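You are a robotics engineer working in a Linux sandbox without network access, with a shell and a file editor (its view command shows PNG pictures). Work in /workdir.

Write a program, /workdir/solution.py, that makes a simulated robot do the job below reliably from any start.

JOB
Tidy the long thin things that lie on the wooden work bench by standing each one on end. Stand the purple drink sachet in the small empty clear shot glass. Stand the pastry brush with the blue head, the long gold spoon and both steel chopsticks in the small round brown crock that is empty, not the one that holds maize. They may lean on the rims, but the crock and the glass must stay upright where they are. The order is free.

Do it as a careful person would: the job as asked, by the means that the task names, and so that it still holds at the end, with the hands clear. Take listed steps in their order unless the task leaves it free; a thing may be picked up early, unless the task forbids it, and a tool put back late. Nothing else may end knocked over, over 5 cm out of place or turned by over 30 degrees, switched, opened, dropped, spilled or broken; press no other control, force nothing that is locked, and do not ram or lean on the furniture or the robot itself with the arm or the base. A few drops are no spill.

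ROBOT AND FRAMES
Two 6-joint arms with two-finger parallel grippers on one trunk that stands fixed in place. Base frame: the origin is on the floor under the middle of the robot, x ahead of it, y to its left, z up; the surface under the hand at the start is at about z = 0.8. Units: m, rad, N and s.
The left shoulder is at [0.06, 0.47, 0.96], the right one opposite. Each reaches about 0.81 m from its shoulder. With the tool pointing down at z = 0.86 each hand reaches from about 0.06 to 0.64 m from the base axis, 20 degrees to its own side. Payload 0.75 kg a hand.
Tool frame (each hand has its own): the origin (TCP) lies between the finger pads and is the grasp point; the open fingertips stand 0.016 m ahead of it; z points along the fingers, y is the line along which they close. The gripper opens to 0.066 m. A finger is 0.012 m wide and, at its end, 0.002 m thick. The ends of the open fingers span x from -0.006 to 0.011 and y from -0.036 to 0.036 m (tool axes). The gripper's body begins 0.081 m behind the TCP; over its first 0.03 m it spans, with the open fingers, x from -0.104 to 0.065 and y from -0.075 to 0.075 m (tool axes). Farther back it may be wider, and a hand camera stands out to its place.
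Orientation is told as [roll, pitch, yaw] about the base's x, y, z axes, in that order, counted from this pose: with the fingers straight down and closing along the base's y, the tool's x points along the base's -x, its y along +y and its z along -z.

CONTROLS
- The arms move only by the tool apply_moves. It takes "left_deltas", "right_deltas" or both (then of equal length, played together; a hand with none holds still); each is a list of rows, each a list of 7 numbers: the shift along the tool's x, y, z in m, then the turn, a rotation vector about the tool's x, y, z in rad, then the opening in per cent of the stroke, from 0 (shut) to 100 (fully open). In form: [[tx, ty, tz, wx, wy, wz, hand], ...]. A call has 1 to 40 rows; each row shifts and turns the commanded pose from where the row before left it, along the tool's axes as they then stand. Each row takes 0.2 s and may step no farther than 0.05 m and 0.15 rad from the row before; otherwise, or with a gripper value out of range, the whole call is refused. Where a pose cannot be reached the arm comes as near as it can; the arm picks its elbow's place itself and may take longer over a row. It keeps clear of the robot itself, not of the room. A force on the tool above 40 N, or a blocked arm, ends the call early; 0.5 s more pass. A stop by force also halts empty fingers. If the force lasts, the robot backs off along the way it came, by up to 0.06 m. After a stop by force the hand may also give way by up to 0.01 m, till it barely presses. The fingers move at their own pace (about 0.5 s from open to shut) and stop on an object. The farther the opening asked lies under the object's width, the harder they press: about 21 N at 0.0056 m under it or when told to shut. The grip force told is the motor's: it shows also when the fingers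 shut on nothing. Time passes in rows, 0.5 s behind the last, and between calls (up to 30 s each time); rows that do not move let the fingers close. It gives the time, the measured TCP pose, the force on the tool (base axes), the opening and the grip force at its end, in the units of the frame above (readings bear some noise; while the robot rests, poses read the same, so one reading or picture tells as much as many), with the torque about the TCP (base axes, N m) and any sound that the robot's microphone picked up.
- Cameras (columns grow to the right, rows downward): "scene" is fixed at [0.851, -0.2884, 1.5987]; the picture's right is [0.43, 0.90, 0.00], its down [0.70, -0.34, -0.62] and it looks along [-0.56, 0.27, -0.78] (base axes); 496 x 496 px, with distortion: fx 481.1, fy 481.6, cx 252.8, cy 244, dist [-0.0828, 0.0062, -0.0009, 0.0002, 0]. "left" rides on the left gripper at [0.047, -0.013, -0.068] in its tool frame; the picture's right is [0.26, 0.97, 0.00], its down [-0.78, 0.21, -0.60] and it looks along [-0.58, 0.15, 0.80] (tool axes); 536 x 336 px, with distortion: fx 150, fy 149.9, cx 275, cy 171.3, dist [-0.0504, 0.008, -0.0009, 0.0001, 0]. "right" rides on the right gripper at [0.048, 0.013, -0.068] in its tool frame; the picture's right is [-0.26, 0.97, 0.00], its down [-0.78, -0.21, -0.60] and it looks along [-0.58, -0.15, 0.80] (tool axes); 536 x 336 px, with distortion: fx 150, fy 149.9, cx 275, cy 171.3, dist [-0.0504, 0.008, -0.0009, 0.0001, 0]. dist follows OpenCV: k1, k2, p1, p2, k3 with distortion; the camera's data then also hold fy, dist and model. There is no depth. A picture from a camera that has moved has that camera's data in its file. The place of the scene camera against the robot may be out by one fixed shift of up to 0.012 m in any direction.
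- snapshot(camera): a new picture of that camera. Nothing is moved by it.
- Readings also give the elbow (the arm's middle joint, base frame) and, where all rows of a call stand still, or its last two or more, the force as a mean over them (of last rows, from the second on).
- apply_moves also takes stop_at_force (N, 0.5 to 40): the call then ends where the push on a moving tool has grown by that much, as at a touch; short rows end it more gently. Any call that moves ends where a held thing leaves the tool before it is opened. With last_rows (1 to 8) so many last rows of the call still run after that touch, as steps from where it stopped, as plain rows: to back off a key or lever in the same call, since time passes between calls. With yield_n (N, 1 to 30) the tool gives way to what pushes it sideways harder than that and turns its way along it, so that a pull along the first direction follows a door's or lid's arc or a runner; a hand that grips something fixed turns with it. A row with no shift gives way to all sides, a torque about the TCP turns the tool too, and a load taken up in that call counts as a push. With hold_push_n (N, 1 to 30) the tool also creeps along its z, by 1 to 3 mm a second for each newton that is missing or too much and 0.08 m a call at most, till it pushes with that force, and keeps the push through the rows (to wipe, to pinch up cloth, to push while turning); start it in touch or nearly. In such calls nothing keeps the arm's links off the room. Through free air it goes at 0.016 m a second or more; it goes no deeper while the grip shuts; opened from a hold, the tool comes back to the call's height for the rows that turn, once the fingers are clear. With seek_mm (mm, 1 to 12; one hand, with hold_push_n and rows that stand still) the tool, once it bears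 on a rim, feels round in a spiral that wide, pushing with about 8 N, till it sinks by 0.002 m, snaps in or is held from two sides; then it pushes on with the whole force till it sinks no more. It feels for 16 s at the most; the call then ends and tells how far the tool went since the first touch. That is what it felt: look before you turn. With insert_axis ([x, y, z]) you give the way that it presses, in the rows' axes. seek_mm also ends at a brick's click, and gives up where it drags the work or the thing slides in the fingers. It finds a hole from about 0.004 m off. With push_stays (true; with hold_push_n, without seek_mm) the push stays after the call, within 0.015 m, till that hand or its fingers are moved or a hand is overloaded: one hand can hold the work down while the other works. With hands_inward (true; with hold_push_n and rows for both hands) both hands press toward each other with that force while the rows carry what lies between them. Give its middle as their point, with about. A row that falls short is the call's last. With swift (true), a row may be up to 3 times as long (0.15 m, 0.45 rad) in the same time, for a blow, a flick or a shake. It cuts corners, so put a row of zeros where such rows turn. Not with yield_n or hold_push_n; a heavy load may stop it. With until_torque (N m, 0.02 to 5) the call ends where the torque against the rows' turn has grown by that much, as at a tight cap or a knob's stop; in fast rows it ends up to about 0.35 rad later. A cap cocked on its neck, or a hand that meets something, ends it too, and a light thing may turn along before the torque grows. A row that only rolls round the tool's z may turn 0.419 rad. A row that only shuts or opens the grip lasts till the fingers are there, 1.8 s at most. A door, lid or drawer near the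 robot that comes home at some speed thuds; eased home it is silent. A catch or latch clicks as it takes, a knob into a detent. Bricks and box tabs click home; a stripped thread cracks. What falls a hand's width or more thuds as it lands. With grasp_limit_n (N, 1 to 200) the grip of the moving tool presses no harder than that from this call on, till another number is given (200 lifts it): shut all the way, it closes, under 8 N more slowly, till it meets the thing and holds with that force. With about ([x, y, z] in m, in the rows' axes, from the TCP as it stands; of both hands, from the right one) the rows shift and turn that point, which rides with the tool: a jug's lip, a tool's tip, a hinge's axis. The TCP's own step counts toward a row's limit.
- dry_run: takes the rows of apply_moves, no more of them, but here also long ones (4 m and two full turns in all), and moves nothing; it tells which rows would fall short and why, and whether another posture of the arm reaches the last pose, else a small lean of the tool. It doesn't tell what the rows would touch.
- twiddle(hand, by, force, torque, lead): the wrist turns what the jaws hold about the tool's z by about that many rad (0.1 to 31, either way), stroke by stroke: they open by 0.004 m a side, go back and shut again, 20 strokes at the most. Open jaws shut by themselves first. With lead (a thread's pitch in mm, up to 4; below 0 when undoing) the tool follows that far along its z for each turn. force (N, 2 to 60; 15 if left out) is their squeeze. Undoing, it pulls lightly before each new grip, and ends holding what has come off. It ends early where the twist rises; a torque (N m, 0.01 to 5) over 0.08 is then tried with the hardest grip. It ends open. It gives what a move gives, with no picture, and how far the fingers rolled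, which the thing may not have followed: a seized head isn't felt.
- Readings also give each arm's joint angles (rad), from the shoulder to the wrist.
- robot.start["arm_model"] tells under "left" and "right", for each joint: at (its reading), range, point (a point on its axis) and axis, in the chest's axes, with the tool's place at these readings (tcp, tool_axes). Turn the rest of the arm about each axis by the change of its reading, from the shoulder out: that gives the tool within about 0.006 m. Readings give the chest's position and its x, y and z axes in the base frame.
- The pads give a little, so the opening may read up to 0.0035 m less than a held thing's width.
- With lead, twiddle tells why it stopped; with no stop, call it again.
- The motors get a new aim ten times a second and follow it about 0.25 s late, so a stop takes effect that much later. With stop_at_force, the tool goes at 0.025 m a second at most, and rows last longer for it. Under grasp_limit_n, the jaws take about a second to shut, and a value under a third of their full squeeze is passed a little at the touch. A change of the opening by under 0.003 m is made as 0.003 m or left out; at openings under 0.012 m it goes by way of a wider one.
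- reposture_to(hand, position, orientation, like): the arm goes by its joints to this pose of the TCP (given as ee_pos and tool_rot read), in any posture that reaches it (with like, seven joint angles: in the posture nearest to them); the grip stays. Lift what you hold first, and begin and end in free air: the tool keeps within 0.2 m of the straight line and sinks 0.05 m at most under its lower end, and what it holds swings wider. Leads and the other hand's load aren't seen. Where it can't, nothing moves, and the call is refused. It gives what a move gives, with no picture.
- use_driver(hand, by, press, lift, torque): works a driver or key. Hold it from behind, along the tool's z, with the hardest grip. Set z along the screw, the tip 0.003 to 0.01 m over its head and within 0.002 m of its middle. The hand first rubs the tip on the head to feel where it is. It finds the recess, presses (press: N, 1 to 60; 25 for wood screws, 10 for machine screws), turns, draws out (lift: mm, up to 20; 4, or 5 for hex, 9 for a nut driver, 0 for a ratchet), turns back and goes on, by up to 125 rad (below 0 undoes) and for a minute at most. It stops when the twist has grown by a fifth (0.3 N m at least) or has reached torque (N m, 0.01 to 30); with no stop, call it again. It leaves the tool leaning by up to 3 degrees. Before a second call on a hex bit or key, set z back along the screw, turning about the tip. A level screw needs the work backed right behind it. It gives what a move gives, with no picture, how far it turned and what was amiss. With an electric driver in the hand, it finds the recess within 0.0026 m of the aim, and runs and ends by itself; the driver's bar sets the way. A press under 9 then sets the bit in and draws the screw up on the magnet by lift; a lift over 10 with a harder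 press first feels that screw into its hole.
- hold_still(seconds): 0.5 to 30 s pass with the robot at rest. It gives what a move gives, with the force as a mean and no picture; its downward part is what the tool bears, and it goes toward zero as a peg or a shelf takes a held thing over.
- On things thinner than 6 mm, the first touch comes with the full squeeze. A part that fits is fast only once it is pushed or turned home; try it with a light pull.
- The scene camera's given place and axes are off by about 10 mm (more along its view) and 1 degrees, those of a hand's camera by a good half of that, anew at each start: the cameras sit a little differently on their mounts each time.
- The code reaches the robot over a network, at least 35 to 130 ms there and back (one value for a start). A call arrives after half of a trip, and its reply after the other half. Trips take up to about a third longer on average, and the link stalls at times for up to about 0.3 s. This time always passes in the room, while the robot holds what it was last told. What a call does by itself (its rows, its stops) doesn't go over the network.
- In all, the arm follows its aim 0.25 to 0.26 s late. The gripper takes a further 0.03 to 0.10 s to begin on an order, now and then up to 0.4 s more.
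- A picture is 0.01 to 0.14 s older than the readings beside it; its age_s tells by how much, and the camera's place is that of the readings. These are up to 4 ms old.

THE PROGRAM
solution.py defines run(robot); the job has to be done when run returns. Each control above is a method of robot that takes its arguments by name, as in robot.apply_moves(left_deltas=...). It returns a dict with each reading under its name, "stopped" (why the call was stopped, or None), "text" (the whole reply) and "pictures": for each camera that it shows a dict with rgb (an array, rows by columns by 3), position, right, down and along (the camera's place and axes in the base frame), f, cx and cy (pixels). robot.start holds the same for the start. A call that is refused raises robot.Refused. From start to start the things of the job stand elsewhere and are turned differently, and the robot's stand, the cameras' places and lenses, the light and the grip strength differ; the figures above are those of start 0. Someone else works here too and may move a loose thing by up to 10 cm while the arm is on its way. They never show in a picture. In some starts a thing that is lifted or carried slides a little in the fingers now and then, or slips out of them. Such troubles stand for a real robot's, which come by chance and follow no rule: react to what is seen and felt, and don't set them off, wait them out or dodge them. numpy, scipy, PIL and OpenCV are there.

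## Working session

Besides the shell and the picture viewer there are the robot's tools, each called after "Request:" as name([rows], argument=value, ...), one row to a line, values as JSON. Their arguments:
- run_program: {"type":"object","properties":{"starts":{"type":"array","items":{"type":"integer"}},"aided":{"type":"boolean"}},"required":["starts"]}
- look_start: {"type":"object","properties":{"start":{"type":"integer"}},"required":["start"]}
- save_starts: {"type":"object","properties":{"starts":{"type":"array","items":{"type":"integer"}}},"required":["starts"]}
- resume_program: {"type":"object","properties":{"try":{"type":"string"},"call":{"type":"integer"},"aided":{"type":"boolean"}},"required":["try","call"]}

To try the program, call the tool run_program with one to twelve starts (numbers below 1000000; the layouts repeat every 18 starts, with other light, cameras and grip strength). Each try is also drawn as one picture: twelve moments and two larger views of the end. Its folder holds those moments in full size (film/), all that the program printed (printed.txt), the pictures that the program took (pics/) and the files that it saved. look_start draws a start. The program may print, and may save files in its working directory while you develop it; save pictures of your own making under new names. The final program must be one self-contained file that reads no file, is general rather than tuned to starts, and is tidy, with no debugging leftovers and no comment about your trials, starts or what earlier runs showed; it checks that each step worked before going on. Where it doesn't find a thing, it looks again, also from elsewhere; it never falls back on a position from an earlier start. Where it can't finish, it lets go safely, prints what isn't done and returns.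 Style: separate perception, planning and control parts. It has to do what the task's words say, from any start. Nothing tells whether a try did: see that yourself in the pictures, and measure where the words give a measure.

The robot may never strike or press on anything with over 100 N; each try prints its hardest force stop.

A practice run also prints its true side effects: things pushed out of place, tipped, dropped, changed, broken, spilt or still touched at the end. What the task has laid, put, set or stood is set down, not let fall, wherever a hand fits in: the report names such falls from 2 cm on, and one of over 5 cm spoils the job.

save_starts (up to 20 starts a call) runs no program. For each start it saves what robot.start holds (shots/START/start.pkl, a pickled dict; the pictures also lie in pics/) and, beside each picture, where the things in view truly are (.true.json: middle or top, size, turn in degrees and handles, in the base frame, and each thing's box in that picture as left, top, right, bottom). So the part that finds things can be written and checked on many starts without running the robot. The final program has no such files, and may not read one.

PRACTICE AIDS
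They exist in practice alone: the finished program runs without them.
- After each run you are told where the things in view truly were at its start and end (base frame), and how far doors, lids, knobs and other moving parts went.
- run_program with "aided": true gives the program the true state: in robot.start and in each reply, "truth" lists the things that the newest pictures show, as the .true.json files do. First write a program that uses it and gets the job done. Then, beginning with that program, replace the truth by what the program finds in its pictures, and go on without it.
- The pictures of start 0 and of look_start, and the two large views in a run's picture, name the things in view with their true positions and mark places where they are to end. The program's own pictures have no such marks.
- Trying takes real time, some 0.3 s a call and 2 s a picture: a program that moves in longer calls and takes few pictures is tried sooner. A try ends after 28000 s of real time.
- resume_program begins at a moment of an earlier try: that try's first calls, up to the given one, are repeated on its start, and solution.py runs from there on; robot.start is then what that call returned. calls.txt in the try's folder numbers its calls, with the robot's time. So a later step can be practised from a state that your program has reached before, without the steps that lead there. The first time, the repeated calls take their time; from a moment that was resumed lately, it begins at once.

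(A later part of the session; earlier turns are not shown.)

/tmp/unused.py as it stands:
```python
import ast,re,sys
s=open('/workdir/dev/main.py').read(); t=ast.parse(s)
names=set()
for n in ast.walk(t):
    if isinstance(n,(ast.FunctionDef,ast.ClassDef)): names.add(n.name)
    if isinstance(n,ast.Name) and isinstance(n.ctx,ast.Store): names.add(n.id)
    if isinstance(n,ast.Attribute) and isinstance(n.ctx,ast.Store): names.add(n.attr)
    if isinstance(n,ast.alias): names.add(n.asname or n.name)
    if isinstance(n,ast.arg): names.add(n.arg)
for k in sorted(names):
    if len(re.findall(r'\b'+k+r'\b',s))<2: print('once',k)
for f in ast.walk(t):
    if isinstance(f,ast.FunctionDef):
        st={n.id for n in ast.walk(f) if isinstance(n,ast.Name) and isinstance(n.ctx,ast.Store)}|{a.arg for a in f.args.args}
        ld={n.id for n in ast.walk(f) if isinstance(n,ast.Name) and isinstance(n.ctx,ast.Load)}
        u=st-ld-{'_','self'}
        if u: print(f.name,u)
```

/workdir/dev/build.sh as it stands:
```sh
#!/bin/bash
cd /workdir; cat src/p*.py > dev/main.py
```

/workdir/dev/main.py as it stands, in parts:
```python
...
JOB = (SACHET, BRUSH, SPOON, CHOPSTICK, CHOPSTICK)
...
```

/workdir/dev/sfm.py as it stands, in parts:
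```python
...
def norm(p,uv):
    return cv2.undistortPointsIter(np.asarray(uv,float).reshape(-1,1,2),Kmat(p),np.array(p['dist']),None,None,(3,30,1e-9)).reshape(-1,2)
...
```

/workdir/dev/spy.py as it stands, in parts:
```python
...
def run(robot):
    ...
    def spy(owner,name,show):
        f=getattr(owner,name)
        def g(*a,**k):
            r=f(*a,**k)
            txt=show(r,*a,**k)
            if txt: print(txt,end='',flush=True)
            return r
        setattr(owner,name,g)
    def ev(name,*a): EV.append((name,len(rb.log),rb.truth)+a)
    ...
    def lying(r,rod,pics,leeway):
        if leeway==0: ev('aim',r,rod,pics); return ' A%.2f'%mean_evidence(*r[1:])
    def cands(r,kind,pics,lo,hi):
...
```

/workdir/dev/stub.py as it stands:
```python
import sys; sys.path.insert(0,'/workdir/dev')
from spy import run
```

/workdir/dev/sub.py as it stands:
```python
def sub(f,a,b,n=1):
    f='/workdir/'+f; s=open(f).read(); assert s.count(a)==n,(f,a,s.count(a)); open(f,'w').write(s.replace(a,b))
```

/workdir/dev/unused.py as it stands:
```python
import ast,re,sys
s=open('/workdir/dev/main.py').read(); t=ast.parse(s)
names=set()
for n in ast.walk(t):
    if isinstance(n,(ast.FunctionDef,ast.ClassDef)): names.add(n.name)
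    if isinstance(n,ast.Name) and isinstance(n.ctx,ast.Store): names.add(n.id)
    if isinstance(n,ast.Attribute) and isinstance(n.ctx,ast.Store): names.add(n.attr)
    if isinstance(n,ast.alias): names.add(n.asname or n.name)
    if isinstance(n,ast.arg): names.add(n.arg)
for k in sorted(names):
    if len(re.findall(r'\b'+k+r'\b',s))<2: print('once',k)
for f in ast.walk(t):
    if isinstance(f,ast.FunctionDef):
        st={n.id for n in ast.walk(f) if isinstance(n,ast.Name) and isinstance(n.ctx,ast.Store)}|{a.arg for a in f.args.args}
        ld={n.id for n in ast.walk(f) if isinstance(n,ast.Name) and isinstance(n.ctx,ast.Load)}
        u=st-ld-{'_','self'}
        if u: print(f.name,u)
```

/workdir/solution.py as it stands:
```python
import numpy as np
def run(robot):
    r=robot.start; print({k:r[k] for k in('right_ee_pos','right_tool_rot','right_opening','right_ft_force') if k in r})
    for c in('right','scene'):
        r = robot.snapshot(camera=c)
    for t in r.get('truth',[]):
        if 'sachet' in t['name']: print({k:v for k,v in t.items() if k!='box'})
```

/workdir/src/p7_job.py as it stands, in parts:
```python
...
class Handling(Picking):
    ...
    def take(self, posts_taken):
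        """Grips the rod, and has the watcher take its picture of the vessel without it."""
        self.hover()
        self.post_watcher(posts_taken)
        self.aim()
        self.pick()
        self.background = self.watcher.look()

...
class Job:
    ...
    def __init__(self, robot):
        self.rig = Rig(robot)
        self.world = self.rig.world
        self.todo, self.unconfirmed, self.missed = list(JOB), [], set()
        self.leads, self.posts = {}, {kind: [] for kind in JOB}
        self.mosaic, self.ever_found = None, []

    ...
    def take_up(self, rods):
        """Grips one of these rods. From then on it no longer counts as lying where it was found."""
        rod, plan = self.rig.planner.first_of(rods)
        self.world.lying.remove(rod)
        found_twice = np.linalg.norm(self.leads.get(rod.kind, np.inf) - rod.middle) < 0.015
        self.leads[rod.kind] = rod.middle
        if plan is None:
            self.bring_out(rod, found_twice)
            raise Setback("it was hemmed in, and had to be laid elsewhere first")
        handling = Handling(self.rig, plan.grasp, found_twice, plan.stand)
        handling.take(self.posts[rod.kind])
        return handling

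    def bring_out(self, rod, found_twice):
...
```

View /tmp/a.png

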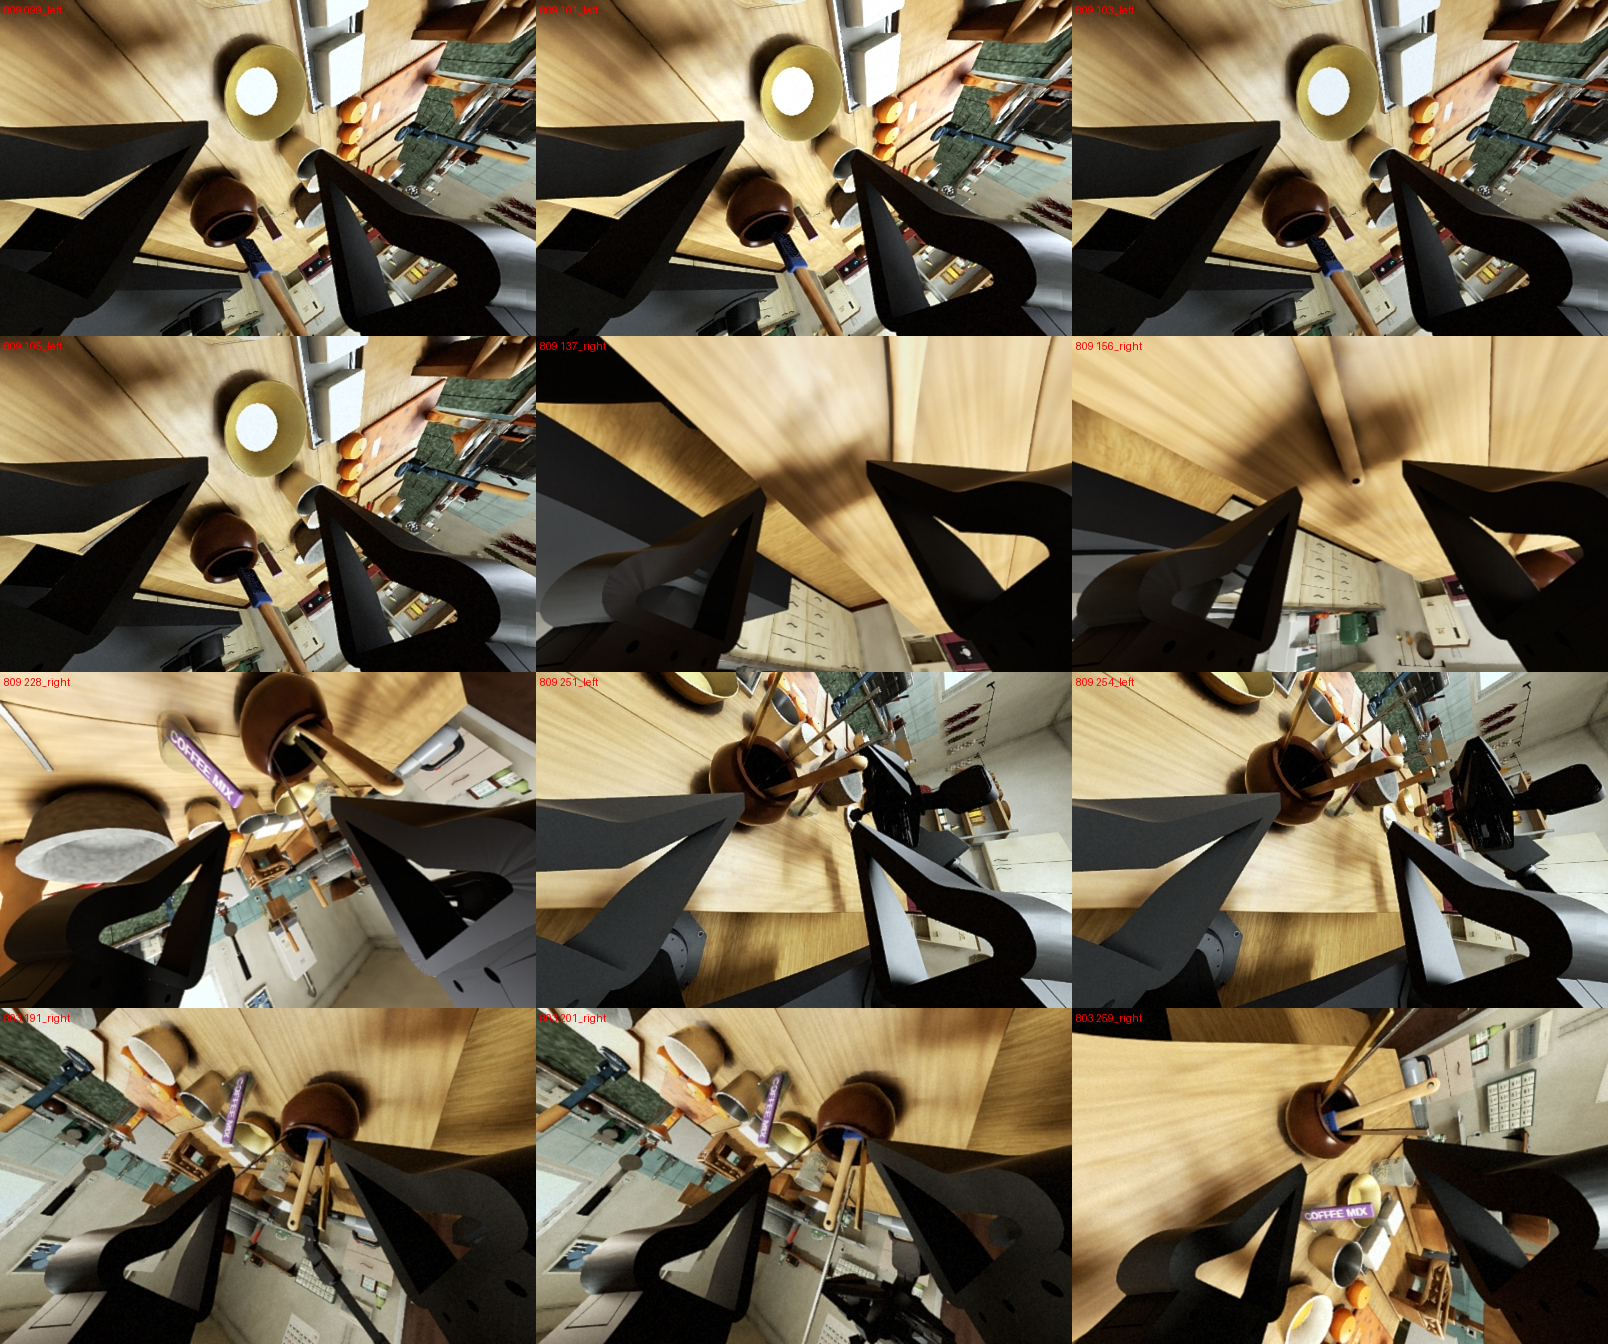

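```bash
cd /workdir && cat > /tmp/e.py <<'E'
import sys; sys.path.insert(0,'dev')
from sub import sub
sub('src/p7_job.py','''        found_twice = np.linalg.norm(self.leads.get(rod.kind, np.inf) - rod.middle) < 0.015
        self.leads[rod.kind] = rod.middle
''','''        found_twice = np.linalg.norm(self.not_gripped.get(rod.kind, np.inf) - rod.middle) < 0.015
        self.leads[rod.kind] = self.not_gripped[rod.kind] = rod.middle
''')
sub('src/p7_job.py','''        handling.take(self.posts[rod.kind])
''','''        handling.take(self.posts[rod.kind])
        del self.not_gripped[rod.kind]
''')
sub('src/p7_job.py','''        self.leads, self.posts = {}, {kind: [] for kind in JOB}''','''        self.leads, self.not_gripped, self.posts = {}, {}, {kind: [] for kind in JOB}''')
E
python /tmp/e.py && sh dev/build.sh && echo '{"slide":1}' > dev/opts.json && cp dev/stub.py solution.py
```

```text
(no output)
```

Request:
run_program(starts=[804,801,808], aided=true)

```text
start 804: the program ran to its end; ended at 682 s after 285 calls; force stops 0; side effects: none; picture: runs/048_start804/film.png
truly, at the start (base frame, m): drink sachet middle [0.362, -0.177, 0.804], turned -141.0 degrees; shot top [0.542, -0.181, 0.808], turned 99.0 degrees; pastry brush middle [0.474, -0.362, 0.806], turned -129.0 degrees; long spoon middle [0.438, 0.361, 0.802], turned -35.0 degrees; steel chopstick middle [0.45, -0.23, 0.802], turned -180.0 degrees; steel chopstick middle [0.46, 0.25, 0.802], turned -180.0 degrees; small crock middle [0.422, 0.025, 0.851], turned 55.0 degrees; rice wine bowl middle [0.63, 0.142, 0.823], turned 90.0 degrees; small glass middle [0.542, -0.18, 0.828], turned 99.0 degrees; steel cup middle [0.655, 0.01, 0.839], turned 90.0 degrees;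 soybean measuring cup middle [0.635, 0.27, 0.85], turned -90.0 degrees; tea cup middle [0.675, -0.08, 0.833], turned 90.0 degrees
truly, at the end (base frame, m): drink sachet middle [0.557, -0.189, 0.867], turned 155.0 degrees; shot top [0.542, -0.181, 0.808], turned 99.0 degrees; pastry brush middle [0.424, -0.009, 0.907], turned 92.0 degrees; crock top [0.422, 0.025, 0.805], turned 55.0 degrees; long spoon middle [0.432, 0.057, 0.902], turned -101.0 degrees; steel chopstick middle [0.388, 0.035, 0.917], turned 172.0 degrees; steel chopstick middle [0.403, 0.055, 0.916], turned 145.0 degrees; garlic clove middle [0.604, -0.375, 0.81], turned 90.0 degrees
truly, parts that move: hand vacuum power button slides from 0 (shut) to 2 (open) mm: -0 at the start, -0 to -0 on the way, -0 at the end
cal 1 cr0.53/0.10 gl0.28/0.04 sa0.78 br0.67 sp0.54 ch0.79 ch0.48
SLIDE achet 40 early
[45] sache r+1 t10 s110 l15 b-30 w0 A0.49 A0.00 A0.00 A0.19 A0.42 A0.40 A0.50 A0.46 A0.49 A0.47 A0.50 A0.49 A0.52 A0.49 A0.53 A0.53 A0.49 A0.45 A0.40 A0.37 A0.32 A0.29Setback with the drink sachet: it is no longer seen where it lay.
 sa0.79
[55] sache r+1 t10 s110 l15 b-30 w0 A0.54 A0.00 A0.28 A0.42 A0.50 A0.53 A0.55 A0.56 A0.56 A0.55 A0.55 A0.54 A0.48 A0.46 A0.41 A0.38 A0.33 A0.29 A0.23 A0.19 A0.14 A0.10 g19.9 H0.89/0.88,1 H0.82/0.00,3 S0.81,23deg
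SLIDE brush 45 early
[76] brush r+1 t-15 s155 l9 b-90 w180 A0.58 A0.00 A0.33 A0.48 A0.54 A0.53 A0.53 A0.51 A0.58 A0.59 A0.59 A0.58 A0.62 A0.59 A0.62 A0.62 A0.65 A0.62 A0.56 A0.47 A0.42 A0.38Setback with the pastry brush: it is no longer seen where it lay.
 br0.57
[87] brush r+1 t-15 s140 l9 b-90 w180 A0.64 A0.46 A0.53 A0.59 A0.61 A0.62 A0.63 A0.64 A0.63 A0.63 A0.62 A0.64 A0.59 A0.59 A0.55 A0.53 A0.46 A0.43 A0.37 A0.33 A0.32 A0.30Setback with the pastry brush: it is no longer seen where it lay.
 br0.55
[97] brush r+1 t-15 s140 l9 b-90 w180 A0.63 g16.0 H0.67/0.38,0 H0.71/0.00,0 S0.84,11deg
SLIDE spoon 61 late
[118] spoon l-1 t10 s170 l12 b75 w180 A0.08Setback with the long spoon: it is no longer seen where it lay.
 sp0.38 sp0.56
[135] spoon l-1 t10 s170 l12 b75 w180 A0.70 A0.33 A0.34 A0.36 A0.40 A0.43 A0.46 A0.50 A0.53 A0.57 A0.62 A0.70 A0.69 A0.66 A0.58 A0.56 A0.51 A0.49 A0.44 A0.44 A0.41 A0.39 g6.9 H0.58/0.45,5 H0.56/0.45,4 H0.61/0.00,1 S0.61,20deg
SLIDE stick 39 late
[160] chops l-1 t0 s170 l4 b165 w160 A0.69 g4.8 H0.46/0.09,2 cr0.42/0.06Setback with the steel chopstick: its foot isn't seen just over the vessel.

[196] chops r-1 t0 s170 l4 b165 w160 A0.77 A0.55 A0.57 A0.59 A0.62 A0.64 A0.66 A0.68 A0.70 A0.72 A0.75 A0.77 A0.73 A0.71 A0.71 A0.69 A0.69 A0.67 A0.67 A0.63 A0.64 A0.61 g4.8 H0.68/0.41,1 H0.58/0.00,1 S0.60,5deg ch0.12 ch0.11 ch0.32 ch0.92
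[248] chops l-1 t0 s200 l4 b120 w160 A0.84 A0.61 A0.64 A0.66 A0.69 A0.72 A0.74 A0.75 A0.78 A0.80 A0.82 A0.84 A0.82 A0.77 A0.73 A0.69 A0.65 A0.61 A0.59 A0.57 A0.56 A0.54 g4.8 H0.67/0.78,1 H0.66/0.00,2 S0.34,7deg br0.03 sp0.14 ch0.04 sa0.12Done: each thing was seen to stand in its vessel.
cpu 158

start 801: the program ran to its end; ended at 693 s after 308 calls; force stops 0; side effects: none; picture: runs/048_start801/film.png
truly, at the start (base frame, m): drink sachet middle [0.496, -0.239, 0.804], turned 33.0 degrees; shot top [0.63, -0.138, 0.808], turned 99.0 degrees; pastry brush middle [0.504, -0.436, 0.806], turned -148.0 degrees; long spoon middle [0.464, 0.344, 0.802], turned -174.0 degrees; steel chopstick middle [0.503, -0.323, 0.802], turned -13.0 degrees; steel chopstick middle [0.445, 0.14, 0.802], turned 20.0 degrees; small crock middle [0.489, -0.022, 0.851], turned 41.0 degrees; rice wine bowl middle [0.68, 0.092, 0.823], turned 90.0 degrees; soybean measuring cup middle [0.685, 0.22, 0.85], turned -90.0 degrees; small glass middle [0.63, -0.137, 0.828], turned 99.0 degrees; steel cup middle [0.705, -0.04, 0.839], turned 90.0 degrees
truly, at the end (base frame, m): drink sachet middle [0.647, -0.14, 0.868], turned 176.0 degrees; shot top [0.631, -0.139, 0.808], turned 99.0 degrees; pastry brush middle [0.501, 0.007, 0.907], turned -103.0 degrees; crock top [0.489, -0.022, 0.805], turned 41.0 degrees; long spoon middle [0.452, -0.021, 0.908], turned 1.0 degrees; steel chopstick middle [0.459, -0.045, 0.917], turned 37.0 degrees; steel chopstick middle [0.485, -0.063, 0.908], turned 85.0 degrees
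truly, parts that move: hand vacuum power button slides from 0 (shut) to 2 (open) mm: -0 at the start, -0 to -0 on the way, -0 at the end
cal 1 cr0.47/0.12 gl0.28/0.09 sa0.75 br0.58 sp0.57 ch0.81 ch0.53
SLIDE achet 72 late
[45] sache r-1 t10 s110 l15 b0 w0 A0.22Setback with the drink sachet: it is no longer seen where it lay.
 sa0.72
[55] sache r-1 t10 s110 l15 b0 w0 A0.51 A0.15 A0.19 A0.23 A0.27 A0.31 A0.35 A0.38 A0.43 A0.46 A0.50 A0.51 A0.47 A0.42 A0.38 A0.34 A0.30 A0.28 A0.27 A0.24 A0.20 A0.17 g19.9 H0.79/0.71,2 H0.63/0.00,14 S0.66,13deg
SLIDE brush 69 early
[78] brush r-1 t20 s140 l9 b75 w0 A0.13Setback with the pastry brush: it is no longer seen where it lay.
 br0.53
[90] brush r-1 t10 s140 l9 b60 w20 A0.55 A0.35 A0.39 A0.39 A0.41 A0.36 A0.39 A0.43 A0.46 A0.50 A0.54 A0.55 A0.52 A0.50 A0.46 A0.44 A0.40 A0.38 A0.37 A0.36 A0.34 A0.30 g16.0 H0.69/0.70,3 H0.58/0.00,9 S0.61,8deg
SLIDE spoon 68 late
[112] spoon l+1 t10 s140 l12 b180 w180 A0.44 g7.0 H0.28/0.01,6 H0.30/0.02,6 cr0.39/0.04Setback with the long spoon: its foot isn't seen just over the vessel.
 sp0.62
[152] spoon l+1 t0 s155 l12 b180 w180 A0.66 A0.70 A0.72 A0.70 A0.69 A0.65 A0.64 A0.64 A0.64 A0.65 A0.67 A0.66 A0.63 A0.58 A0.52 A0.45 A0.39 A0.33 A0.31 A0.26 A0.25 A0.24 g7.0 H0.63/0.49,4 H0.64/0.47,5 H0.70/0.00,2 S0.72,15deg
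SLIDE stick 64 late
[176] chops r+1 t0 s155 l4 b-60 w160 A0.52 g4.7 H0.47/0.03,4 H0.48/0.02,5 cr0.33/0.03Setback with the steel chopstick: its foot isn't seen just over the vessel.

[209] chops r-1 t40 s200 l4 b-90 w160 A0.75 A0.56 A0.58 A0.61 A0.63 A0.66 A0.67 A0.69 A0.71 A0.73 A0.75 A0.75 A0.73 A0.71 A0.69 A0.69 A0.68 A0.67 A0.66 A0.65 A0.64 A0.63 g4.7 H0.74/0.83,1 H0.78/0.00,1 S0.81,16deg ch0.06 ch0.09 ch0.06 ch0.76
[262] chops r-1 t10 s200 l4 b-135 w160 A0.42 A0.14 A0.19 A0.22 A0.25 A0.27 A0.30 A0.32 A0.35 A0.38 A0.40 A0.42 A0.41 A0.41 A0.40 A0.40 A0.39 A0.42 A0.42 A0.45 A0.45 A0.48Setback with the steel chopstick: it is no longer seen where it lay.
 ch0.58
[272] chops r-1 t10 s200 l4 b-135 w160 A0.45 g4.7 H0.74/0.81,1 H0.86/0.00,3 S0.86,5deg br0.03 sp0.11 ch0.03 sa0.02Done: each thing was seen to stand in its vessel.
cpu 146

start 808: the program ran to its end; ended at 678 s after 305 calls; force stops 0; side effects: none; picture: runs/048_start808/film.png
truly, at the start (base frame, m): drink sachet middle [0.448, -0.181, 0.804], turned 126.0 degrees; shot top [0.536, -0.167, 0.808], turned 166.0 degrees; pastry brush middle [0.472, -0.387, 0.806], turned -51.0 degrees; long spoon middle [0.399, 0.324, 0.802], turned -74.0 degrees; steel chopstick middle [0.364, -0.225, 0.802], turned 86.0 degrees; steel chopstick middle [0.46, 0.2, 0.802], turned -180.0 degrees; small crock middle [0.45, -0.008, 0.851], turned 128.0 degrees; small glass middle [0.535, -0.167, 0.828], turned 166.0 degrees; rice wine bowl middle [0.63, 0.092, 0.823], turned 90.0 degrees; steel cup middle [0.655, -0.04, 0.839], turned 90.0 degrees; soybean measuring cup middle [0.635, 0.22, 0.85], turned -90.0 degrees; stone mortar middle [0.665, -0.27, 0.843], turned 90.0 degrees; garlic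 clove middle [0.604, -0.425, 0.81], turned 90.0 degrees; tea cup middle [0.675, -0.13, 0.833], turned 90.0 degrees; side dish plate middle [0.62, -0.425, 0.81], turned 90.0 degrees; garlic clove middle [0.628, -0.425, 0.81], turned 90.0 degrees
truly, at the end (base frame, m): drink sachet middle [0.556, -0.173, 0.867], turned 158.0 degrees; shot top [0.54, -0.168, 0.808], turned 166.0 degrees; pastry brush middle [0.482, 0.0, 0.907], turned -165.0 degrees; crock top [0.45, -0.008, 0.805], turned 128.0 degrees; long spoon middle [0.413, -0.006, 0.907], turned -4.0 degrees; steel chopstick middle [0.456, -0.043, 0.916], turned -93.0 degrees; steel chopstick middle [0.452, 0.029, 0.917], turned 85.0 degrees; garlic clove middle [0.604, -0.425, 0.81], turned 90.0 degrees; side dish plate middle [0.62, -0.425, 0.81], turned 90.0 degrees; garlic clove middle [0.628, -0.425, 0.81], turned 90.0 degrees
truly, parts that move: hand vacuum power button slides from 0 (shut) to 2 (open) mm: -0 at the start, -0 to -0 on the way, -0 at the end
cal 1 cr0.47/0.14 gl0.31/0.06 sa0.81 br0.57 sp0.64 ch0.84 ch0.78
SLIDE achet 49 late
[45] sache r+1 t10 s100 l15 b-15 w0 A0.32 g19.9 H0.37/0.00,3 H0.38/0.00,4 gl0.19/0.07Setback with the drink sachet: its foot isn't seen just over the vessel.
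 sa0.68
[80] sache r-1 t10 s110 l15 b-15 w0 A0.46 A0.13 A0.17 A0.20 A0.25 A0.28 A0.32 A0.34 A0.38 A0.40 A0.43 A0.46 A0.43 A0.39 A0.35 A0.32 A0.29 A0.28 A0.25 A0.24 A0.21 A0.19 g19.7 H0.78/0.71,0 H0.59/0.00,5 S0.58,14deg
SLIDE brush 57 early
[100] brush r+1 t20 s155 l9 b15 w0 A0.56 A0.53 A0.46 A0.49 A0.48 A0.53 A0.51 A0.55 A0.54 A0.56 A0.52 A0.56 A0.54 A0.56 A0.56 A0.59 A0.59 A0.59 A0.55 A0.49 A0.43 A0.40Setback with the pastry brush: it is no longer seen where it lay.
 br0.54
[111] brush r+1 t20 s155 l9 b15 w0 A0.72 A0.52 A0.52 A0.56 A0.62 A0.64 A0.67 A0.68 A0.70 A0.70 A0.70 A0.72 A0.66 A0.56 A0.47 A0.40 A0.36 A0.34 A0.32 A0.33 A0.30 A0.29 g16.1 H0.65/0.49,0 H0.69/0.00,2 S0.74,12deg
SLIDE spoon 48 late
[133] spoon l+1 t0 s140 l12 b165 w180 A0.55 g7.0 H0.23/0.03,3 cr0.40/0.04Setback with the long spoon: the other hand's camera doesn't see it over its vessel.
 sp0.42
[172] spoon l+1 t0 s140 l12 b180 w180 A0.76 A0.84 A0.85 A0.85 A0.85 A0.83 A0.82 A0.81 A0.80 A0.79 A0.78 A0.76 A0.73 A0.66 A0.57 A0.51 A0.43 A0.37 A0.33 A0.30 A0.27 A0.25 g7.0 H0.60/0.35,3 H0.60/0.40,4 H0.57/0.00,2 S0.59,19deg
SLIDE stick 58 early
[195] chops r+1 t10 s170 l4 b-90 w160 A0.56 A0.55 A0.55 A0.57 A0.56 A0.55 A0.54 A0.55 A0.54 A0.55 A0.54 A0.56 A0.55 A0.58 A0.58 A0.60 A0.59 A0.61 A0.59 A0.57 A0.53 A0.51Setback with the steel chopstick: it is no longer seen where it lay.

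[199] chops l+1 t-15 s185 l4 b90 w180 A0.68 A0.30 A0.56 A0.64 A0.69 A0.68 A0.69 A0.67 A0.68 A0.68 A0.68 A0.68 A0.67 A0.61 A0.57 A0.53 A0.50 A0.47 A0.45 A0.43 A0.42 A0.40 g4.6 H0.25/0.00,1 cr0.41/0.04Setback with the steel chopstick: its foot isn't seen just over the vessel.
 ch0.83
[236] chops l+1 t-15 s185 l4 b90 w180 A0.68 A0.26 A0.57 A0.64 A0.69 A0.68 A0.68 A0.67 A0.68 A0.67 A0.68 A0.68 A0.64 A0.57 A0.55 A0.50 A0.49 A0.44 A0.43 A0.40 A0.40 A0.37 g4.6 H0.73/0.89,1 H0.82/0.00,2 S0.86,5deg ch0.22 ch0.71
[271] chops r-1 t10 s155 l4 b-75 w160 A0.72 A0.55 A0.58 A0.60 A0.62 A0.63 A0.64 A0.66 A0.68 A0.69 A0.72 A0.72 A0.71 A0.70 A0.69 A0.69 A0.68 A0.67 A0.66 A0.66 A0.64 A0.63 g4.6 H0.71/0.67,2 H0.77/0.00,1 S0.79,6deg br0.00 sp0.15 ch0.09 sa0.03Done: each thing was seen to stand in its vessel.
cpu 137
```

```bash
cd /workdir && echo '{}' > dev/opts.json && python - <<'E'
import sys; sys.path.insert(0,'dev')
from sub import sub
sub('dev/spy.py',"if leeway==0: ev('aim'","if leeway==0 and __import__('sys')._getframe(2).f_code.co_name=='aim': ev('aim'")
E
cp dev/main.py solution.py && cp solution.py dev/solution_049.py && awk 'length>120' solution.py; python dev/unused.py
```

```text
(no output)
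```

Request:
run_program(starts=[812,813,814,815,816,817,818,819,820,821,822,823])

```text
start 812: the program ran to its end; ended at 476 s after 211 calls; force stops 0; side effects: none; picture: runs/049_start812/film.png
truly, at the start (base frame, m): drink sachet middle [0.395, -0.147, 0.804], turned -95.0 degrees; shot top [0.52, -0.118, 0.808], turned 60.0 degrees; pastry brush middle [0.43, -0.38, 0.806], turned -21.0 degrees; crock top [0.468, 0.061, 0.805], turned -18.0 degrees; long spoon middle [0.423, 0.409, 0.802], turned -35.0 degrees; steel chopstick middle [0.45, -0.23, 0.802], turned -180.0 degrees; steel chopstick middle [0.38, 0.234, 0.802], turned 3.0 degrees; small glass middle [0.521, -0.117, 0.828], turned 60.0 degrees; small crock middle [0.468, 0.061, 0.851], turned -18.0 degrees; stone mortar middle [0.665, -0.22, 0.843], turned 90.0 degrees; garlic clove middle [0.604, -0.375, 0.81], turned 90.0 degrees; side dish plate middle [0.62, -0.375, 0.81], turned 90.0 degrees; garlic clove middle [0.628, -0.375, 0.81], turned 90.0 degrees; tea cup middle [0.675, -0.08, 0.833], turned 90.0 degrees; rice wine bowl middle [0.63, 0.142, 0.823], turned 90.0 degrees; wooden pestle middle [0.715, -0.335, 0.895], turned 90.0 degrees
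truly, at the end (base frame, m): drink sachet middle [0.537, -0.122, 0.867], turned -10.0 degrees; shot top [0.52, -0.118, 0.808], turned 60.0 degrees; pastry brush middle [0.499, 0.069, 0.907], turned -160.0 degrees; crock top [0.468, 0.061, 0.805], turned -18.0 degrees; long spoon middle [0.432, 0.071, 0.907], turned -17.0 degrees; steel chopstick middle [0.464, 0.026, 0.917], turned -115.0 degrees; steel chopstick middle [0.476, 0.097, 0.917], turned -102.0 degrees; garlic clove middle [0.604, -0.375, 0.81], turned 90.0 degrees; side dish plate middle [0.62, -0.375, 0.81], turned 90.0 degrees
truly, parts that move: hand vacuum power button slides from 0 (shut) to 2 (open) mm: -0 at the start, -0 to -0 on the way, -0 at the end
Setback with the pastry brush: a move was stopped (stopped in row 6 (right hand): the held thing left the tool; the commanded pose is now the measured one).
Done: each thing was seen to stand in its vessel.

start 813: the program ran to its end; ended at 409 s after 183 calls; force stops 0; side effects: none; picture: runs/049_start813/film.png
truly, at the start (base frame, m): drink sachet middle [0.447, -0.194, 0.804], turned -32.0 degrees; shot top [0.55, -0.16, 0.808], turned 90.0 degrees; pastry brush middle [0.36, -0.418, 0.806], turned 123.0 degrees; long spoon middle [0.454, 0.341, 0.802], turned 54.0 degrees; steel chopstick middle [0.437, -0.267, 0.802], turned 176.0 degrees; steel chopstick middle [0.431, 0.112, 0.802], turned -141.0 degrees; small crock middle [0.53, -0.05, 0.851], turned 90.0 degrees; small glass middle [0.55, -0.159, 0.828], turned 90.0 degrees; stone mortar middle [0.665, -0.27, 0.843], turned 90.0 degrees; garlic clove middle [0.604, -0.425, 0.81], turned 90.0 degrees; rice wine bowl middle [0.63, 0.092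, 0.823], turned 90.0 degrees; side dish plate middle [0.62, -0.425, 0.81], turned 90.0 degrees; garlic clove middle [0.628, -0.425, 0.81], turned 90.0 degrees; soybean measuring cup middle [0.635, 0.22, 0.85], turned -90.0 degrees; wooden pestle middle [0.715, -0.385, 0.895], turned 90.0 degrees; steel cup middle [0.655, -0.04, 0.839], turned 90.0 degrees
truly, at the end (base frame, m): drink sachet middle [0.556, -0.144, 0.867], turned -109.0 degrees; shot top [0.55, -0.16, 0.808], turned 90.0 degrees; pastry brush middle [0.56, -0.037, 0.907], turned -162.0 degrees; long spoon middle [0.499, -0.032, 0.909], turned -30.0 degrees; steel chopstick middle [0.502, -0.075, 0.917], turned -134.0 degrees; steel chopstick middle [0.534, -0.087, 0.916], turned -95.0 degrees; hand vacuum power button middle [0.456, 0.75, 0.897], slid to -0.0 (shut 0.0, open 0.002); garlic clove middle [0.604, -0.425, 0.81], turned 90.0 degrees; side dish plate middle [0.62, -0.425, 0.81], turned 90.0 degrees; hand vacuum middle [0.536, 0.75, 0.821], turned -180.0 degrees; garlic clove middle [0.628, -0.425, 0.81], turned 90.0 degrees
truly, parts that move: hand vacuum power button slides from 0 (shut) to 2 (open) mm: -0 at the start, -0 to -0 on the way, -0 at the end
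Done: each thing was seen to stand in its vessel.

start 814: the program ran to its end; ended at 414 s after 189 calls; force stops 0; side effects: none; picture: runs/049_start814/film.png
truly, at the start (base frame, m): drink sachet middle [0.37, -0.136, 0.804], turned 114.0 degrees; shot top [0.462, -0.184, 0.808], turned 152.0 degrees; pastry brush middle [0.407, -0.395, 0.806], turned -33.0 degrees; long spoon middle [0.366, 0.426, 0.802], turned 51.0 degrees; steel chopstick middle [0.408, -0.278, 0.802], turned 3.0 degrees; steel chopstick middle [0.387, 0.186, 0.802], turned -2.0 degrees; small crock middle [0.463, 0.076, 0.851], turned 60.0 degrees; small glass middle [0.461, -0.183, 0.828], turned 152.0 degrees; rice wine bowl middle [0.63, 0.142, 0.823], turned 90.0 degrees
truly, at the end (base frame, m): drink sachet middle [0.477, -0.192, 0.867], turned 151.0 degrees; shot top [0.462, -0.184, 0.808], turned 152.0 degrees; pastry brush middle [0.494, 0.091, 0.906], turned -147.0 degrees; crock top [0.463, 0.076, 0.805], turned 60.0 degrees; long spoon middle [0.429, 0.089, 0.908], turned -14.0 degrees; steel chopstick middle [0.446, 0.042, 0.917], turned 76.0 degrees; steel chopstick middle [0.472, 0.11, 0.917], turned -104.0 degrees; garlic clove middle [0.604, -0.375, 0.81], turned 90.0 degrees
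truly, parts that move: hand vacuum power button slides from 0 (shut) to 2 (open) mm: -0 at the start, -0 to -0 on the way, -0 at the end
Done: each thing was seen to stand in its vessel.

start 815: the program ran to its end; ended at 416 s after 187 calls; force stops 0; side effects: none; picture: runs/049_start815/film.png
truly, at the start (base frame, m): drink sachet middle [0.516, -0.102, 0.804], turned -105.0 degrees; shot top [0.628, 0.072, 0.808], turned -92.0 degrees; pastry brush middle [0.49, -0.256, 0.806], turned -17.0 degrees; long spoon middle [0.413, 0.423, 0.802], turned 116.0 degrees; steel chopstick middle [0.5, -0.18, 0.802], turned -180.0 degrees; steel chopstick middle [0.444, 0.271, 0.802], turned -12.0 degrees; small crock middle [0.495, 0.146, 0.851], turned -103.0 degrees; small glass middle [0.628, 0.071, 0.828], turned -92.0 degrees; rice wine bowl middle [0.68, 0.192, 0.823], turned 90.0 degrees; soybean measuring cup middle [0.685, 0.32, 0.85], turned -90.0 degrees; thick wooden board middle [0.7, -0.76, 0.814], turned -90.0 degrees; steel cup middle [0.705, 0.06, 0.839], turned 90.0 degrees
truly, at the end (base frame, m): drink sachet middle [0.611, 0.067, 0.867], turned -159.0 degrees; shot top [0.628, 0.072, 0.808], turned -90.0 degrees; pastry brush middle [0.491, 0.114, 0.907], turned 75.0 degrees; crock top [0.495, 0.146, 0.805], turned -103.0 degrees; long spoon middle [0.502, 0.181, 0.908], turned -100.0 degrees; steel chopstick middle [0.461, 0.134, 0.916], turned -143.0 degrees; steel chopstick middle [0.465, 0.165, 0.917], turned -27.0 degrees
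Done: each thing was seen to stand in its vessel.

start 816: the program ran to its end; ended at 389 s after 175 calls; force stops 0; side effects: none; picture: runs/049_start816/film.png
truly, at the start (base frame, m): drink sachet middle [0.495, -0.23, 0.804], turned -170.0 degrees; shot top [0.572, -0.056, 0.808], turned -12.0 degrees; pastry brush middle [0.409, -0.451, 0.806], turned 10.0 degrees; long spoon middle [0.317, 0.304, 0.802], turned -88.0 degrees; steel chopstick middle [0.45, -0.28, 0.802], turned -180.0 degrees; steel chopstick middle [0.478, 0.13, 0.802], turned -129.0 degrees; small crock middle [0.412, -0.071, 0.851], turned -42.0 degrees; small glass middle [0.573, -0.056, 0.828], turned -12.0 degrees; rice wine bowl middle [0.63, 0.092, 0.823], turned 90.0 degrees; steel cup middle [0.655, -0.04, 0.839], turned 90.0 degrees; soybean measuring cup middle [0.635, 0.22, 0.85], turned -90.0 degrees; stone mortar middle [0.665, -0.27, 0.843], turned 90.0 degrees; garlic clove middle [0.604, -0.425, 0.81], turned 90.0 degrees; side dish plate middle [0.62, -0.425, 0.81], turned 90.0 degrees; garlic clove middle [0.628, -0.425, 0.81], turned 90.0 degrees; tea cup middle [0.675, -0.13, 0.833], turned 90.0 degrees
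truly, at the end (base frame, m): drink sachet middle [0.578, -0.04, 0.867], turned 72.0 degrees; shot top [0.572, -0.056, 0.808], turned -12.0 degrees; pastry brush middle [0.443, -0.059, 0.905], turned -153.0 degrees; crock top [0.412, -0.071, 0.805], turned -42.0 degrees; long spoon middle [0.374, -0.07, 0.907], turned -5.0 degrees; steel chopstick middle [0.417, -0.11, 0.915], turned -63.0 degrees; steel chopstick middle [0.414, -0.031, 0.914], turned 66.0 degrees; garlic clove middle [0.604, -0.425, 0.81], turned 90.0 degrees; side dish plate middle [0.62, -0.425, 0.81], turned 90.0 degrees; garlic clove middle [0.628, -0.425, 0.81], turned 90.0 degrees
truly, parts that move: hand vacuum power button slides from 0 (shut) to 2 (open) mm: -0 at the start, -0 to -0 on the way, -0 at the end
Done: each thing was seen to stand in its vessel.

start 817: the program ran to its end; ended at 400 s after 191 calls; force stops 0; side effects: none; picture: runs/049_start817/film.png
truly, at the start (base frame, m): drink sachet middle [0.404, -0.044, 0.804], turned 94.0 degrees; shot top [0.548, -0.145, 0.808], turned 98.0 degrees; pastry brush middle [0.373, -0.267, 0.806], turned 2.0 degrees; long spoon middle [0.395, 0.412, 0.802], turned -124.0 degrees; steel chopstick middle [0.422, -0.181, 0.802], turned -4.0 degrees; steel chopstick middle [0.392, 0.244, 0.802], turned -14.0 degrees; small glass middle [0.548, -0.144, 0.828], turned 98.0 degrees; small crock middle [0.53, 0.05, 0.851], turned 90.0 degrees; garlic clove middle [0.604, -0.325, 0.81], turned 90.0 degrees; stone mortar middle [0.665, -0.17, 0.843], turned 90.0 degrees; side dish plate middle [0.62, -0.325, 0.81], turned 90.0 degrees; garlic clove middle [0.628, -0.325, 0.81], turned 90.0 degrees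; rice wine bowl middle [0.63, 0.192, 0.823], turned 90.0 degrees; wooden pestle middle [0.715, -0.285, 0.895], turned 90.0 degrees; tea cup middle [0.675, -0.03, 0.833], turned 90.0 degrees; steel cup middle [0.655, 0.06, 0.839], turned 90.0 degrees
truly, at the end (base frame, m): drink sachet middle [0.564, -0.152, 0.867], turned 158.0 degrees; shot top [0.548, -0.145, 0.808], turned 98.0 degrees; pastry brush middle [0.546, 0.079, 0.905], turned -110.0 degrees; crock top [0.53, 0.05, 0.805], turned 90.0 degrees; long spoon middle [0.495, 0.043, 0.908], turned 15.0 degrees; steel chopstick middle [0.538, 0.015, 0.917], turned 107.0 degrees; steel chopstick middle [0.512, 0.081, 0.917], turned -61.0 degrees
truly, parts that move: hand vacuum power button slides from 0 (shut) to 2 (open) mm: -0 at the start, -0 to -0 on the way, -0 at the end
Done: each thing was seen to stand in its vessel.

start 818: the program ran to its end; ended at 417 s after 179 calls; force stops 0; side effects: none; picture: runs/049_start818/film.png
truly, at the start (base frame, m): drink sachet middle [0.518, -0.139, 0.804], turned 172.0 degrees; shot top [0.583, 0.01, 0.808], turned -8.0 degrees; pastry brush middle [0.483, -0.284, 0.806], turned 160.0 degrees; long spoon middle [0.502, 0.462, 0.802], turned 144.0 degrees; steel chopstick middle [0.488, -0.165, 0.802], turned 0.0 degrees; steel chopstick middle [0.51, 0.3, 0.802], turned -180.0 degrees; small crock middle [0.443, 0.029, 0.851], turned -128.0 degrees; thick wooden board middle [0.7, -0.76, 0.814], turned -90.0 degrees; small glass middle [0.584, 0.01, 0.828], turned -8.0 degrees; small crock middle [0.695, -1.07, 0.851], turned 90.0 degrees; dried maize ear middle [0.808, -0.902, 0.815], turned -86.0 degrees
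truly, at the end (base frame, m): drink sachet middle [0.573, -0.004, 0.867], turned -124.0 degrees; shot top [0.583, 0.009, 0.808], turned -8.0 degrees; pastry brush middle [0.442, -0.004, 0.907], turned 89.0 degrees; crock top [0.443, 0.029, 0.805], turned -128.0 degrees; long spoon middle [0.451, 0.063, 0.909], turned -103.0 degrees; steel chopstick middle [0.477, 0.039, 0.917], turned -161.0 degrees; steel chopstick middle [0.408, 0.036, 0.917], turned 164.0 degrees
Done: each thing was seen to stand in its vessel.

start 819: the program ran to its end; ended at 493 s after 219 calls; force stops 0; side effects: none; picture: runs/049_start819/film.png
truly, at the start (base frame, m): drink sachet middle [0.496, -0.239, 0.804], turned 33.0 degrees; shot top [0.63, -0.138, 0.808], turned 99.0 degrees; pastry brush middle [0.504, -0.436, 0.806], turned -148.0 degrees; long spoon middle [0.464, 0.344, 0.802], turned -174.0 degrees; steel chopstick middle [0.503, -0.323, 0.802], turned -13.0 degrees; steel chopstick middle [0.445, 0.14, 0.802], turned 20.0 degrees; small crock middle [0.489, -0.022, 0.851], turned 41.0 degrees; rice wine bowl middle [0.68, 0.092, 0.823], turned 90.0 degrees; soybean measuring cup middle [0.685, 0.22, 0.85], turned -90.0 degrees; small glass middle [0.63, -0.137, 0.828], turned 99.0 degrees; steel cup middle [0.705, -0.04, 0.839], turned 90.0 degrees
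truly, at the end (base frame, m): drink sachet middle [0.647, -0.142, 0.868], turned 171.0 degrees; shot top [0.632, -0.139, 0.808], turned 99.0 degrees; pastry brush middle [0.486, -0.057, 0.905], turned 88.0 degrees; crock top [0.489, -0.022, 0.805], turned 41.0 degrees; long spoon middle [0.49, 0.015, 0.907], turned -93.0 degrees; steel chopstick middle [0.523, -0.013, 0.917], turned -166.0 degrees; steel chopstick middle [0.453, -0.015, 0.916], turned -176.0 degrees
truly, parts that move: hand vacuum power button slides from 0 (shut) to 2 (open) mm: -0 at the start, -0 to -0 on the way, -0 at the end
Setback with the long spoon: its foot isn't seen just over the vessel.
Done: each thing was seen to stand in its vessel.

start 820: the program ran to its end; ended at 522 s after 226 calls; force stops 0; side effects: none; picture: runs/049_start820/film.png
truly, at the start (base frame, m): drink sachet middle [0.411, -0.129, 0.804], turned -159.0 degrees; shot top [0.416, -0.019, 0.808], turned -160.0 degrees; pastry brush middle [0.375, -0.305, 0.806], turned -134.0 degrees; long spoon middle [0.471, 0.451, 0.802], turned -17.0 degrees; steel chopstick middle [0.517, -0.188, 0.802], turned 99.0 degrees; steel chopstick middle [0.459, 0.316, 0.802], turned -15.0 degrees; small crock middle [0.463, 0.147, 0.851], turned -26.0 degrees; small glass middle [0.415, -0.019, 0.828], turned -160.0 degrees; rice wine bowl middle [0.63, 0.192, 0.823], turned 90.0 degrees; soybean measuring cup middle [0.635, 0.32, 0.85], turned -90.0 degrees; steel cup middle [0.655, 0.06, 0.839], turned 90.0 degrees
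truly, at the end (base frame, m): drink sachet middle [0.415, -0.002, 0.868], turned 92.0 degrees; shot top [0.415, -0.018, 0.808], turned -160.0 degrees; pastry brush middle [0.432, 0.132, 0.907], turned 30.0 degrees; crock top [0.463, 0.147, 0.805], turned -26.0 degrees; long spoon middle [0.473, 0.181, 0.908], turned -105.0 degrees; steel chopstick middle [0.473, 0.111, 0.917], turned -81.0 degrees; steel chopstick middle [0.498, 0.137, 0.917], turned -168.0 degrees; hand vacuum power button middle [0.455, 0.85, 0.897], slid to -0.0 (shut 0.0, open 0.002)
truly, parts that move: hand vacuum power button slides from 0 (shut) to 2 (open) mm: -0 at the start, -0 to -0 on the way, -0 at the end; millstone handle turns from 0 (shut) to 360 (open) degrees: 0 at the start, 0 to 0 on the way, 0 at the end
Setback with the steel chopstick: it is no longer seen where it lay.
Done: each thing was seen to stand in its vessel.

start 821: the program ran to its end; ended at 455 s after 203 calls; force stops 0; side effects: none; picture: runs/049_start821/film.png
truly, at the start (base frame, m): drink sachet middle [0.506, -0.207, 0.804], turned -173.0 degrees; shot top [0.569, -0.027, 0.808], turned -162.0 degrees; pastry brush middle [0.353, -0.413, 0.806], turned -57.0 degrees; long spoon middle [0.393, 0.387, 0.802], turned -178.0 degrees; steel chopstick middle [0.45, -0.28, 0.802], turned -180.0 degrees; steel chopstick middle [0.526, 0.312, 0.802], turned 89.0 degrees; small crock middle [0.449, 0.062, 0.851], turned 173.0 degrees; small glass middle [0.568, -0.027, 0.828], turned -162.0 degrees; rice wine bowl middle [0.63, 0.092, 0.823], turned 90.0 degrees; soybean measuring cup middle [0.635, 0.22, 0.85], turned -90.0 degrees; steel cup middle [0.655, -0.04, 0.839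], turned 90.0 degrees; stone mortar middle [0.665, -0.27, 0.843], turned 90.0 degrees; tea cup middle [0.675, -0.13, 0.833], turned 90.0 degrees
truly, at the end (base frame, m): drink sachet middle [0.573, -0.01, 0.867], turned 78.0 degrees; shot top [0.569, -0.027, 0.808], turned -161.0 degrees; pastry brush middle [0.448, 0.03, 0.898], turned 75.0 degrees; crock top [0.449, 0.062, 0.805], turned 172.0 degrees; long spoon middle [0.418, 0.042, 0.908], turned 24.0 degrees; steel chopstick middle [0.468, 0.03, 0.917], turned -57.0 degrees; steel chopstick middle [0.441, 0.102, 0.909], turned 86.0 degrees; garlic clove middle [0.604, -0.425, 0.81], turned 90.0 degrees; side dish plate middle [0.62, -0.425, 0.81], turned 90.0 degrees; garlic clove middle [0.628, -0.425, 0.81], turned 90.0 degrees; hand vacuum middle [0.536, 0.75, 0.821], turned -180.0 degrees
truly, parts that move: hand vacuum power button slides from 0 (shut) to 2 (open) mm: -0 at the start, -0 to -0 on the way, -0 at the end
Setback with the pastry brush: it is no longer seen where it lay.
Done: each thing was seen to stand in its vessel.

start 822: the program ran to its end; ended at 461 s after 194 calls; force stops 0; side effects: none; picture: runs/049_start822/film.png
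truly, at the start (base frame, m): drink sachet middle [0.362, -0.177, 0.804], turned -141.0 degrees; shot top [0.542, -0.181, 0.808], turned 99.0 degrees; pastry brush middle [0.474, -0.362, 0.806], turned -129.0 degrees; long spoon middle [0.438, 0.361, 0.802], turned -35.0 degrees; steel chopstick middle [0.45, -0.23, 0.802], turned -180.0 degrees; steel chopstick middle [0.46, 0.25, 0.802], turned -180.0 degrees; small crock middle [0.422, 0.025, 0.851], turned 55.0 degrees; small glass middle [0.542, -0.18, 0.828], turned 99.0 degrees; rice wine bowl middle [0.63, 0.142, 0.823], turned 90.0 degrees; soybean measuring cup middle [0.635, 0.27, 0.85], turned -90.0 degrees; steel cup middle [0.655, 0.01, 0.839], turned 90.0 degrees; stone mortar middle [0.665, -0.22, 0.843], turned 90.0 degrees; garlic clove middle [0.604, -0.375, 0.81], turned 90.0 degrees; tea cup middle [0.675, -0.08, 0.833], turned 90.0 degrees
truly, at the end (base frame, m): drink sachet middle [0.557, -0.188, 0.867], turned 158.0 degrees; shot top [0.542, -0.181, 0.808], turned 99.0 degrees; pastry brush middle [0.42, -0.008, 0.907], turned 87.0 degrees; crock top [0.422, 0.025, 0.805], turned 55.0 degrees; long spoon middle [0.433, 0.059, 0.908], turned -105.0 degrees; steel chopstick middle [0.459, 0.039, 0.914], turned 50.0 degrees; steel chopstick middle [0.387, 0.031, 0.917], turned -169.0 degrees; garlic clove middle [0.604, -0.375, 0.81], turned 90.0 degrees
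truly, parts that move: hand vacuum power button slides from 0 (shut) to 2 (open) mm: -0 at the start, -0 to -0 on the way, -0 at the end
Setback with the pastry brush: it is no longer seen where it lay.
Done: each thing was seen to stand in its vessel.

start 823: the program ran to its end; ended at 399 s after 175 calls; force stops 0; side effects: none; picture: runs/049_start823/film.png
truly, at the start (base frame, m): drink sachet middle [0.48, -0.13, 0.804], turned -180.0 degrees; shot top [0.453, -0.066, 0.808], turned -152.0 degrees; pastry brush middle [0.449, -0.368, 0.806], turned -43.0 degrees; long spoon middle [0.391, 0.444, 0.802], turned 7.0 degrees; steel chopstick middle [0.438, -0.182, 0.802], turned -7.0 degrees; steel chopstick middle [0.396, 0.23, 0.802], turned -136.0 degrees; small glass middle [0.452, -0.067, 0.828], turned -152.0 degrees; small crock middle [0.53, 0.05, 0.851], turned 90.0 degrees; garlic clove middle [0.604, -0.325, 0.81], turned 90.0 degrees; stone mortar middle [0.665, -0.17, 0.843], turned 90.0 degrees; side dish plate middle [0.62, -0.325, 0.81], turned 90.0 degrees; garlic clove middle [0.628, -0.325, 0.81], turned 90.0 degrees; rice wine bowl middle [0.63, 0.192, 0.823], turned 90.0 degrees; steel cup middle [0.655, 0.06, 0.839], turned 90.0 degrees; wooden pestle middle [0.715, -0.285, 0.895], turned 90.0 degrees; tea cup middle [0.675, -0.03, 0.833], turned 90.0 degrees
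truly, at the end (base frame, m): drink sachet middle [0.455, -0.049, 0.867], turned 87.0 degrees; shot top [0.453, -0.066, 0.808], turned -152.0 degrees; pastry brush middle [0.533, 0.017, 0.907], turned 95.0 degrees; crock top [0.53, 0.05, 0.805], turned 90.0 degrees; long spoon middle [0.524, 0.086, 0.907], turned -78.0 degrees; steel chopstick middle [0.493, 0.047, 0.917], turned 28.0 degrees; steel chopstick middle [0.564, 0.042, 0.917], turned -20.0 degrees
truly, parts that move: hand vacuum power button slides from 0 (shut) to 2 (open) mm: -0 at the start, -0 to -0 on the way, -0 at the end
Done: each thing was seen to stand in its vessel.
```

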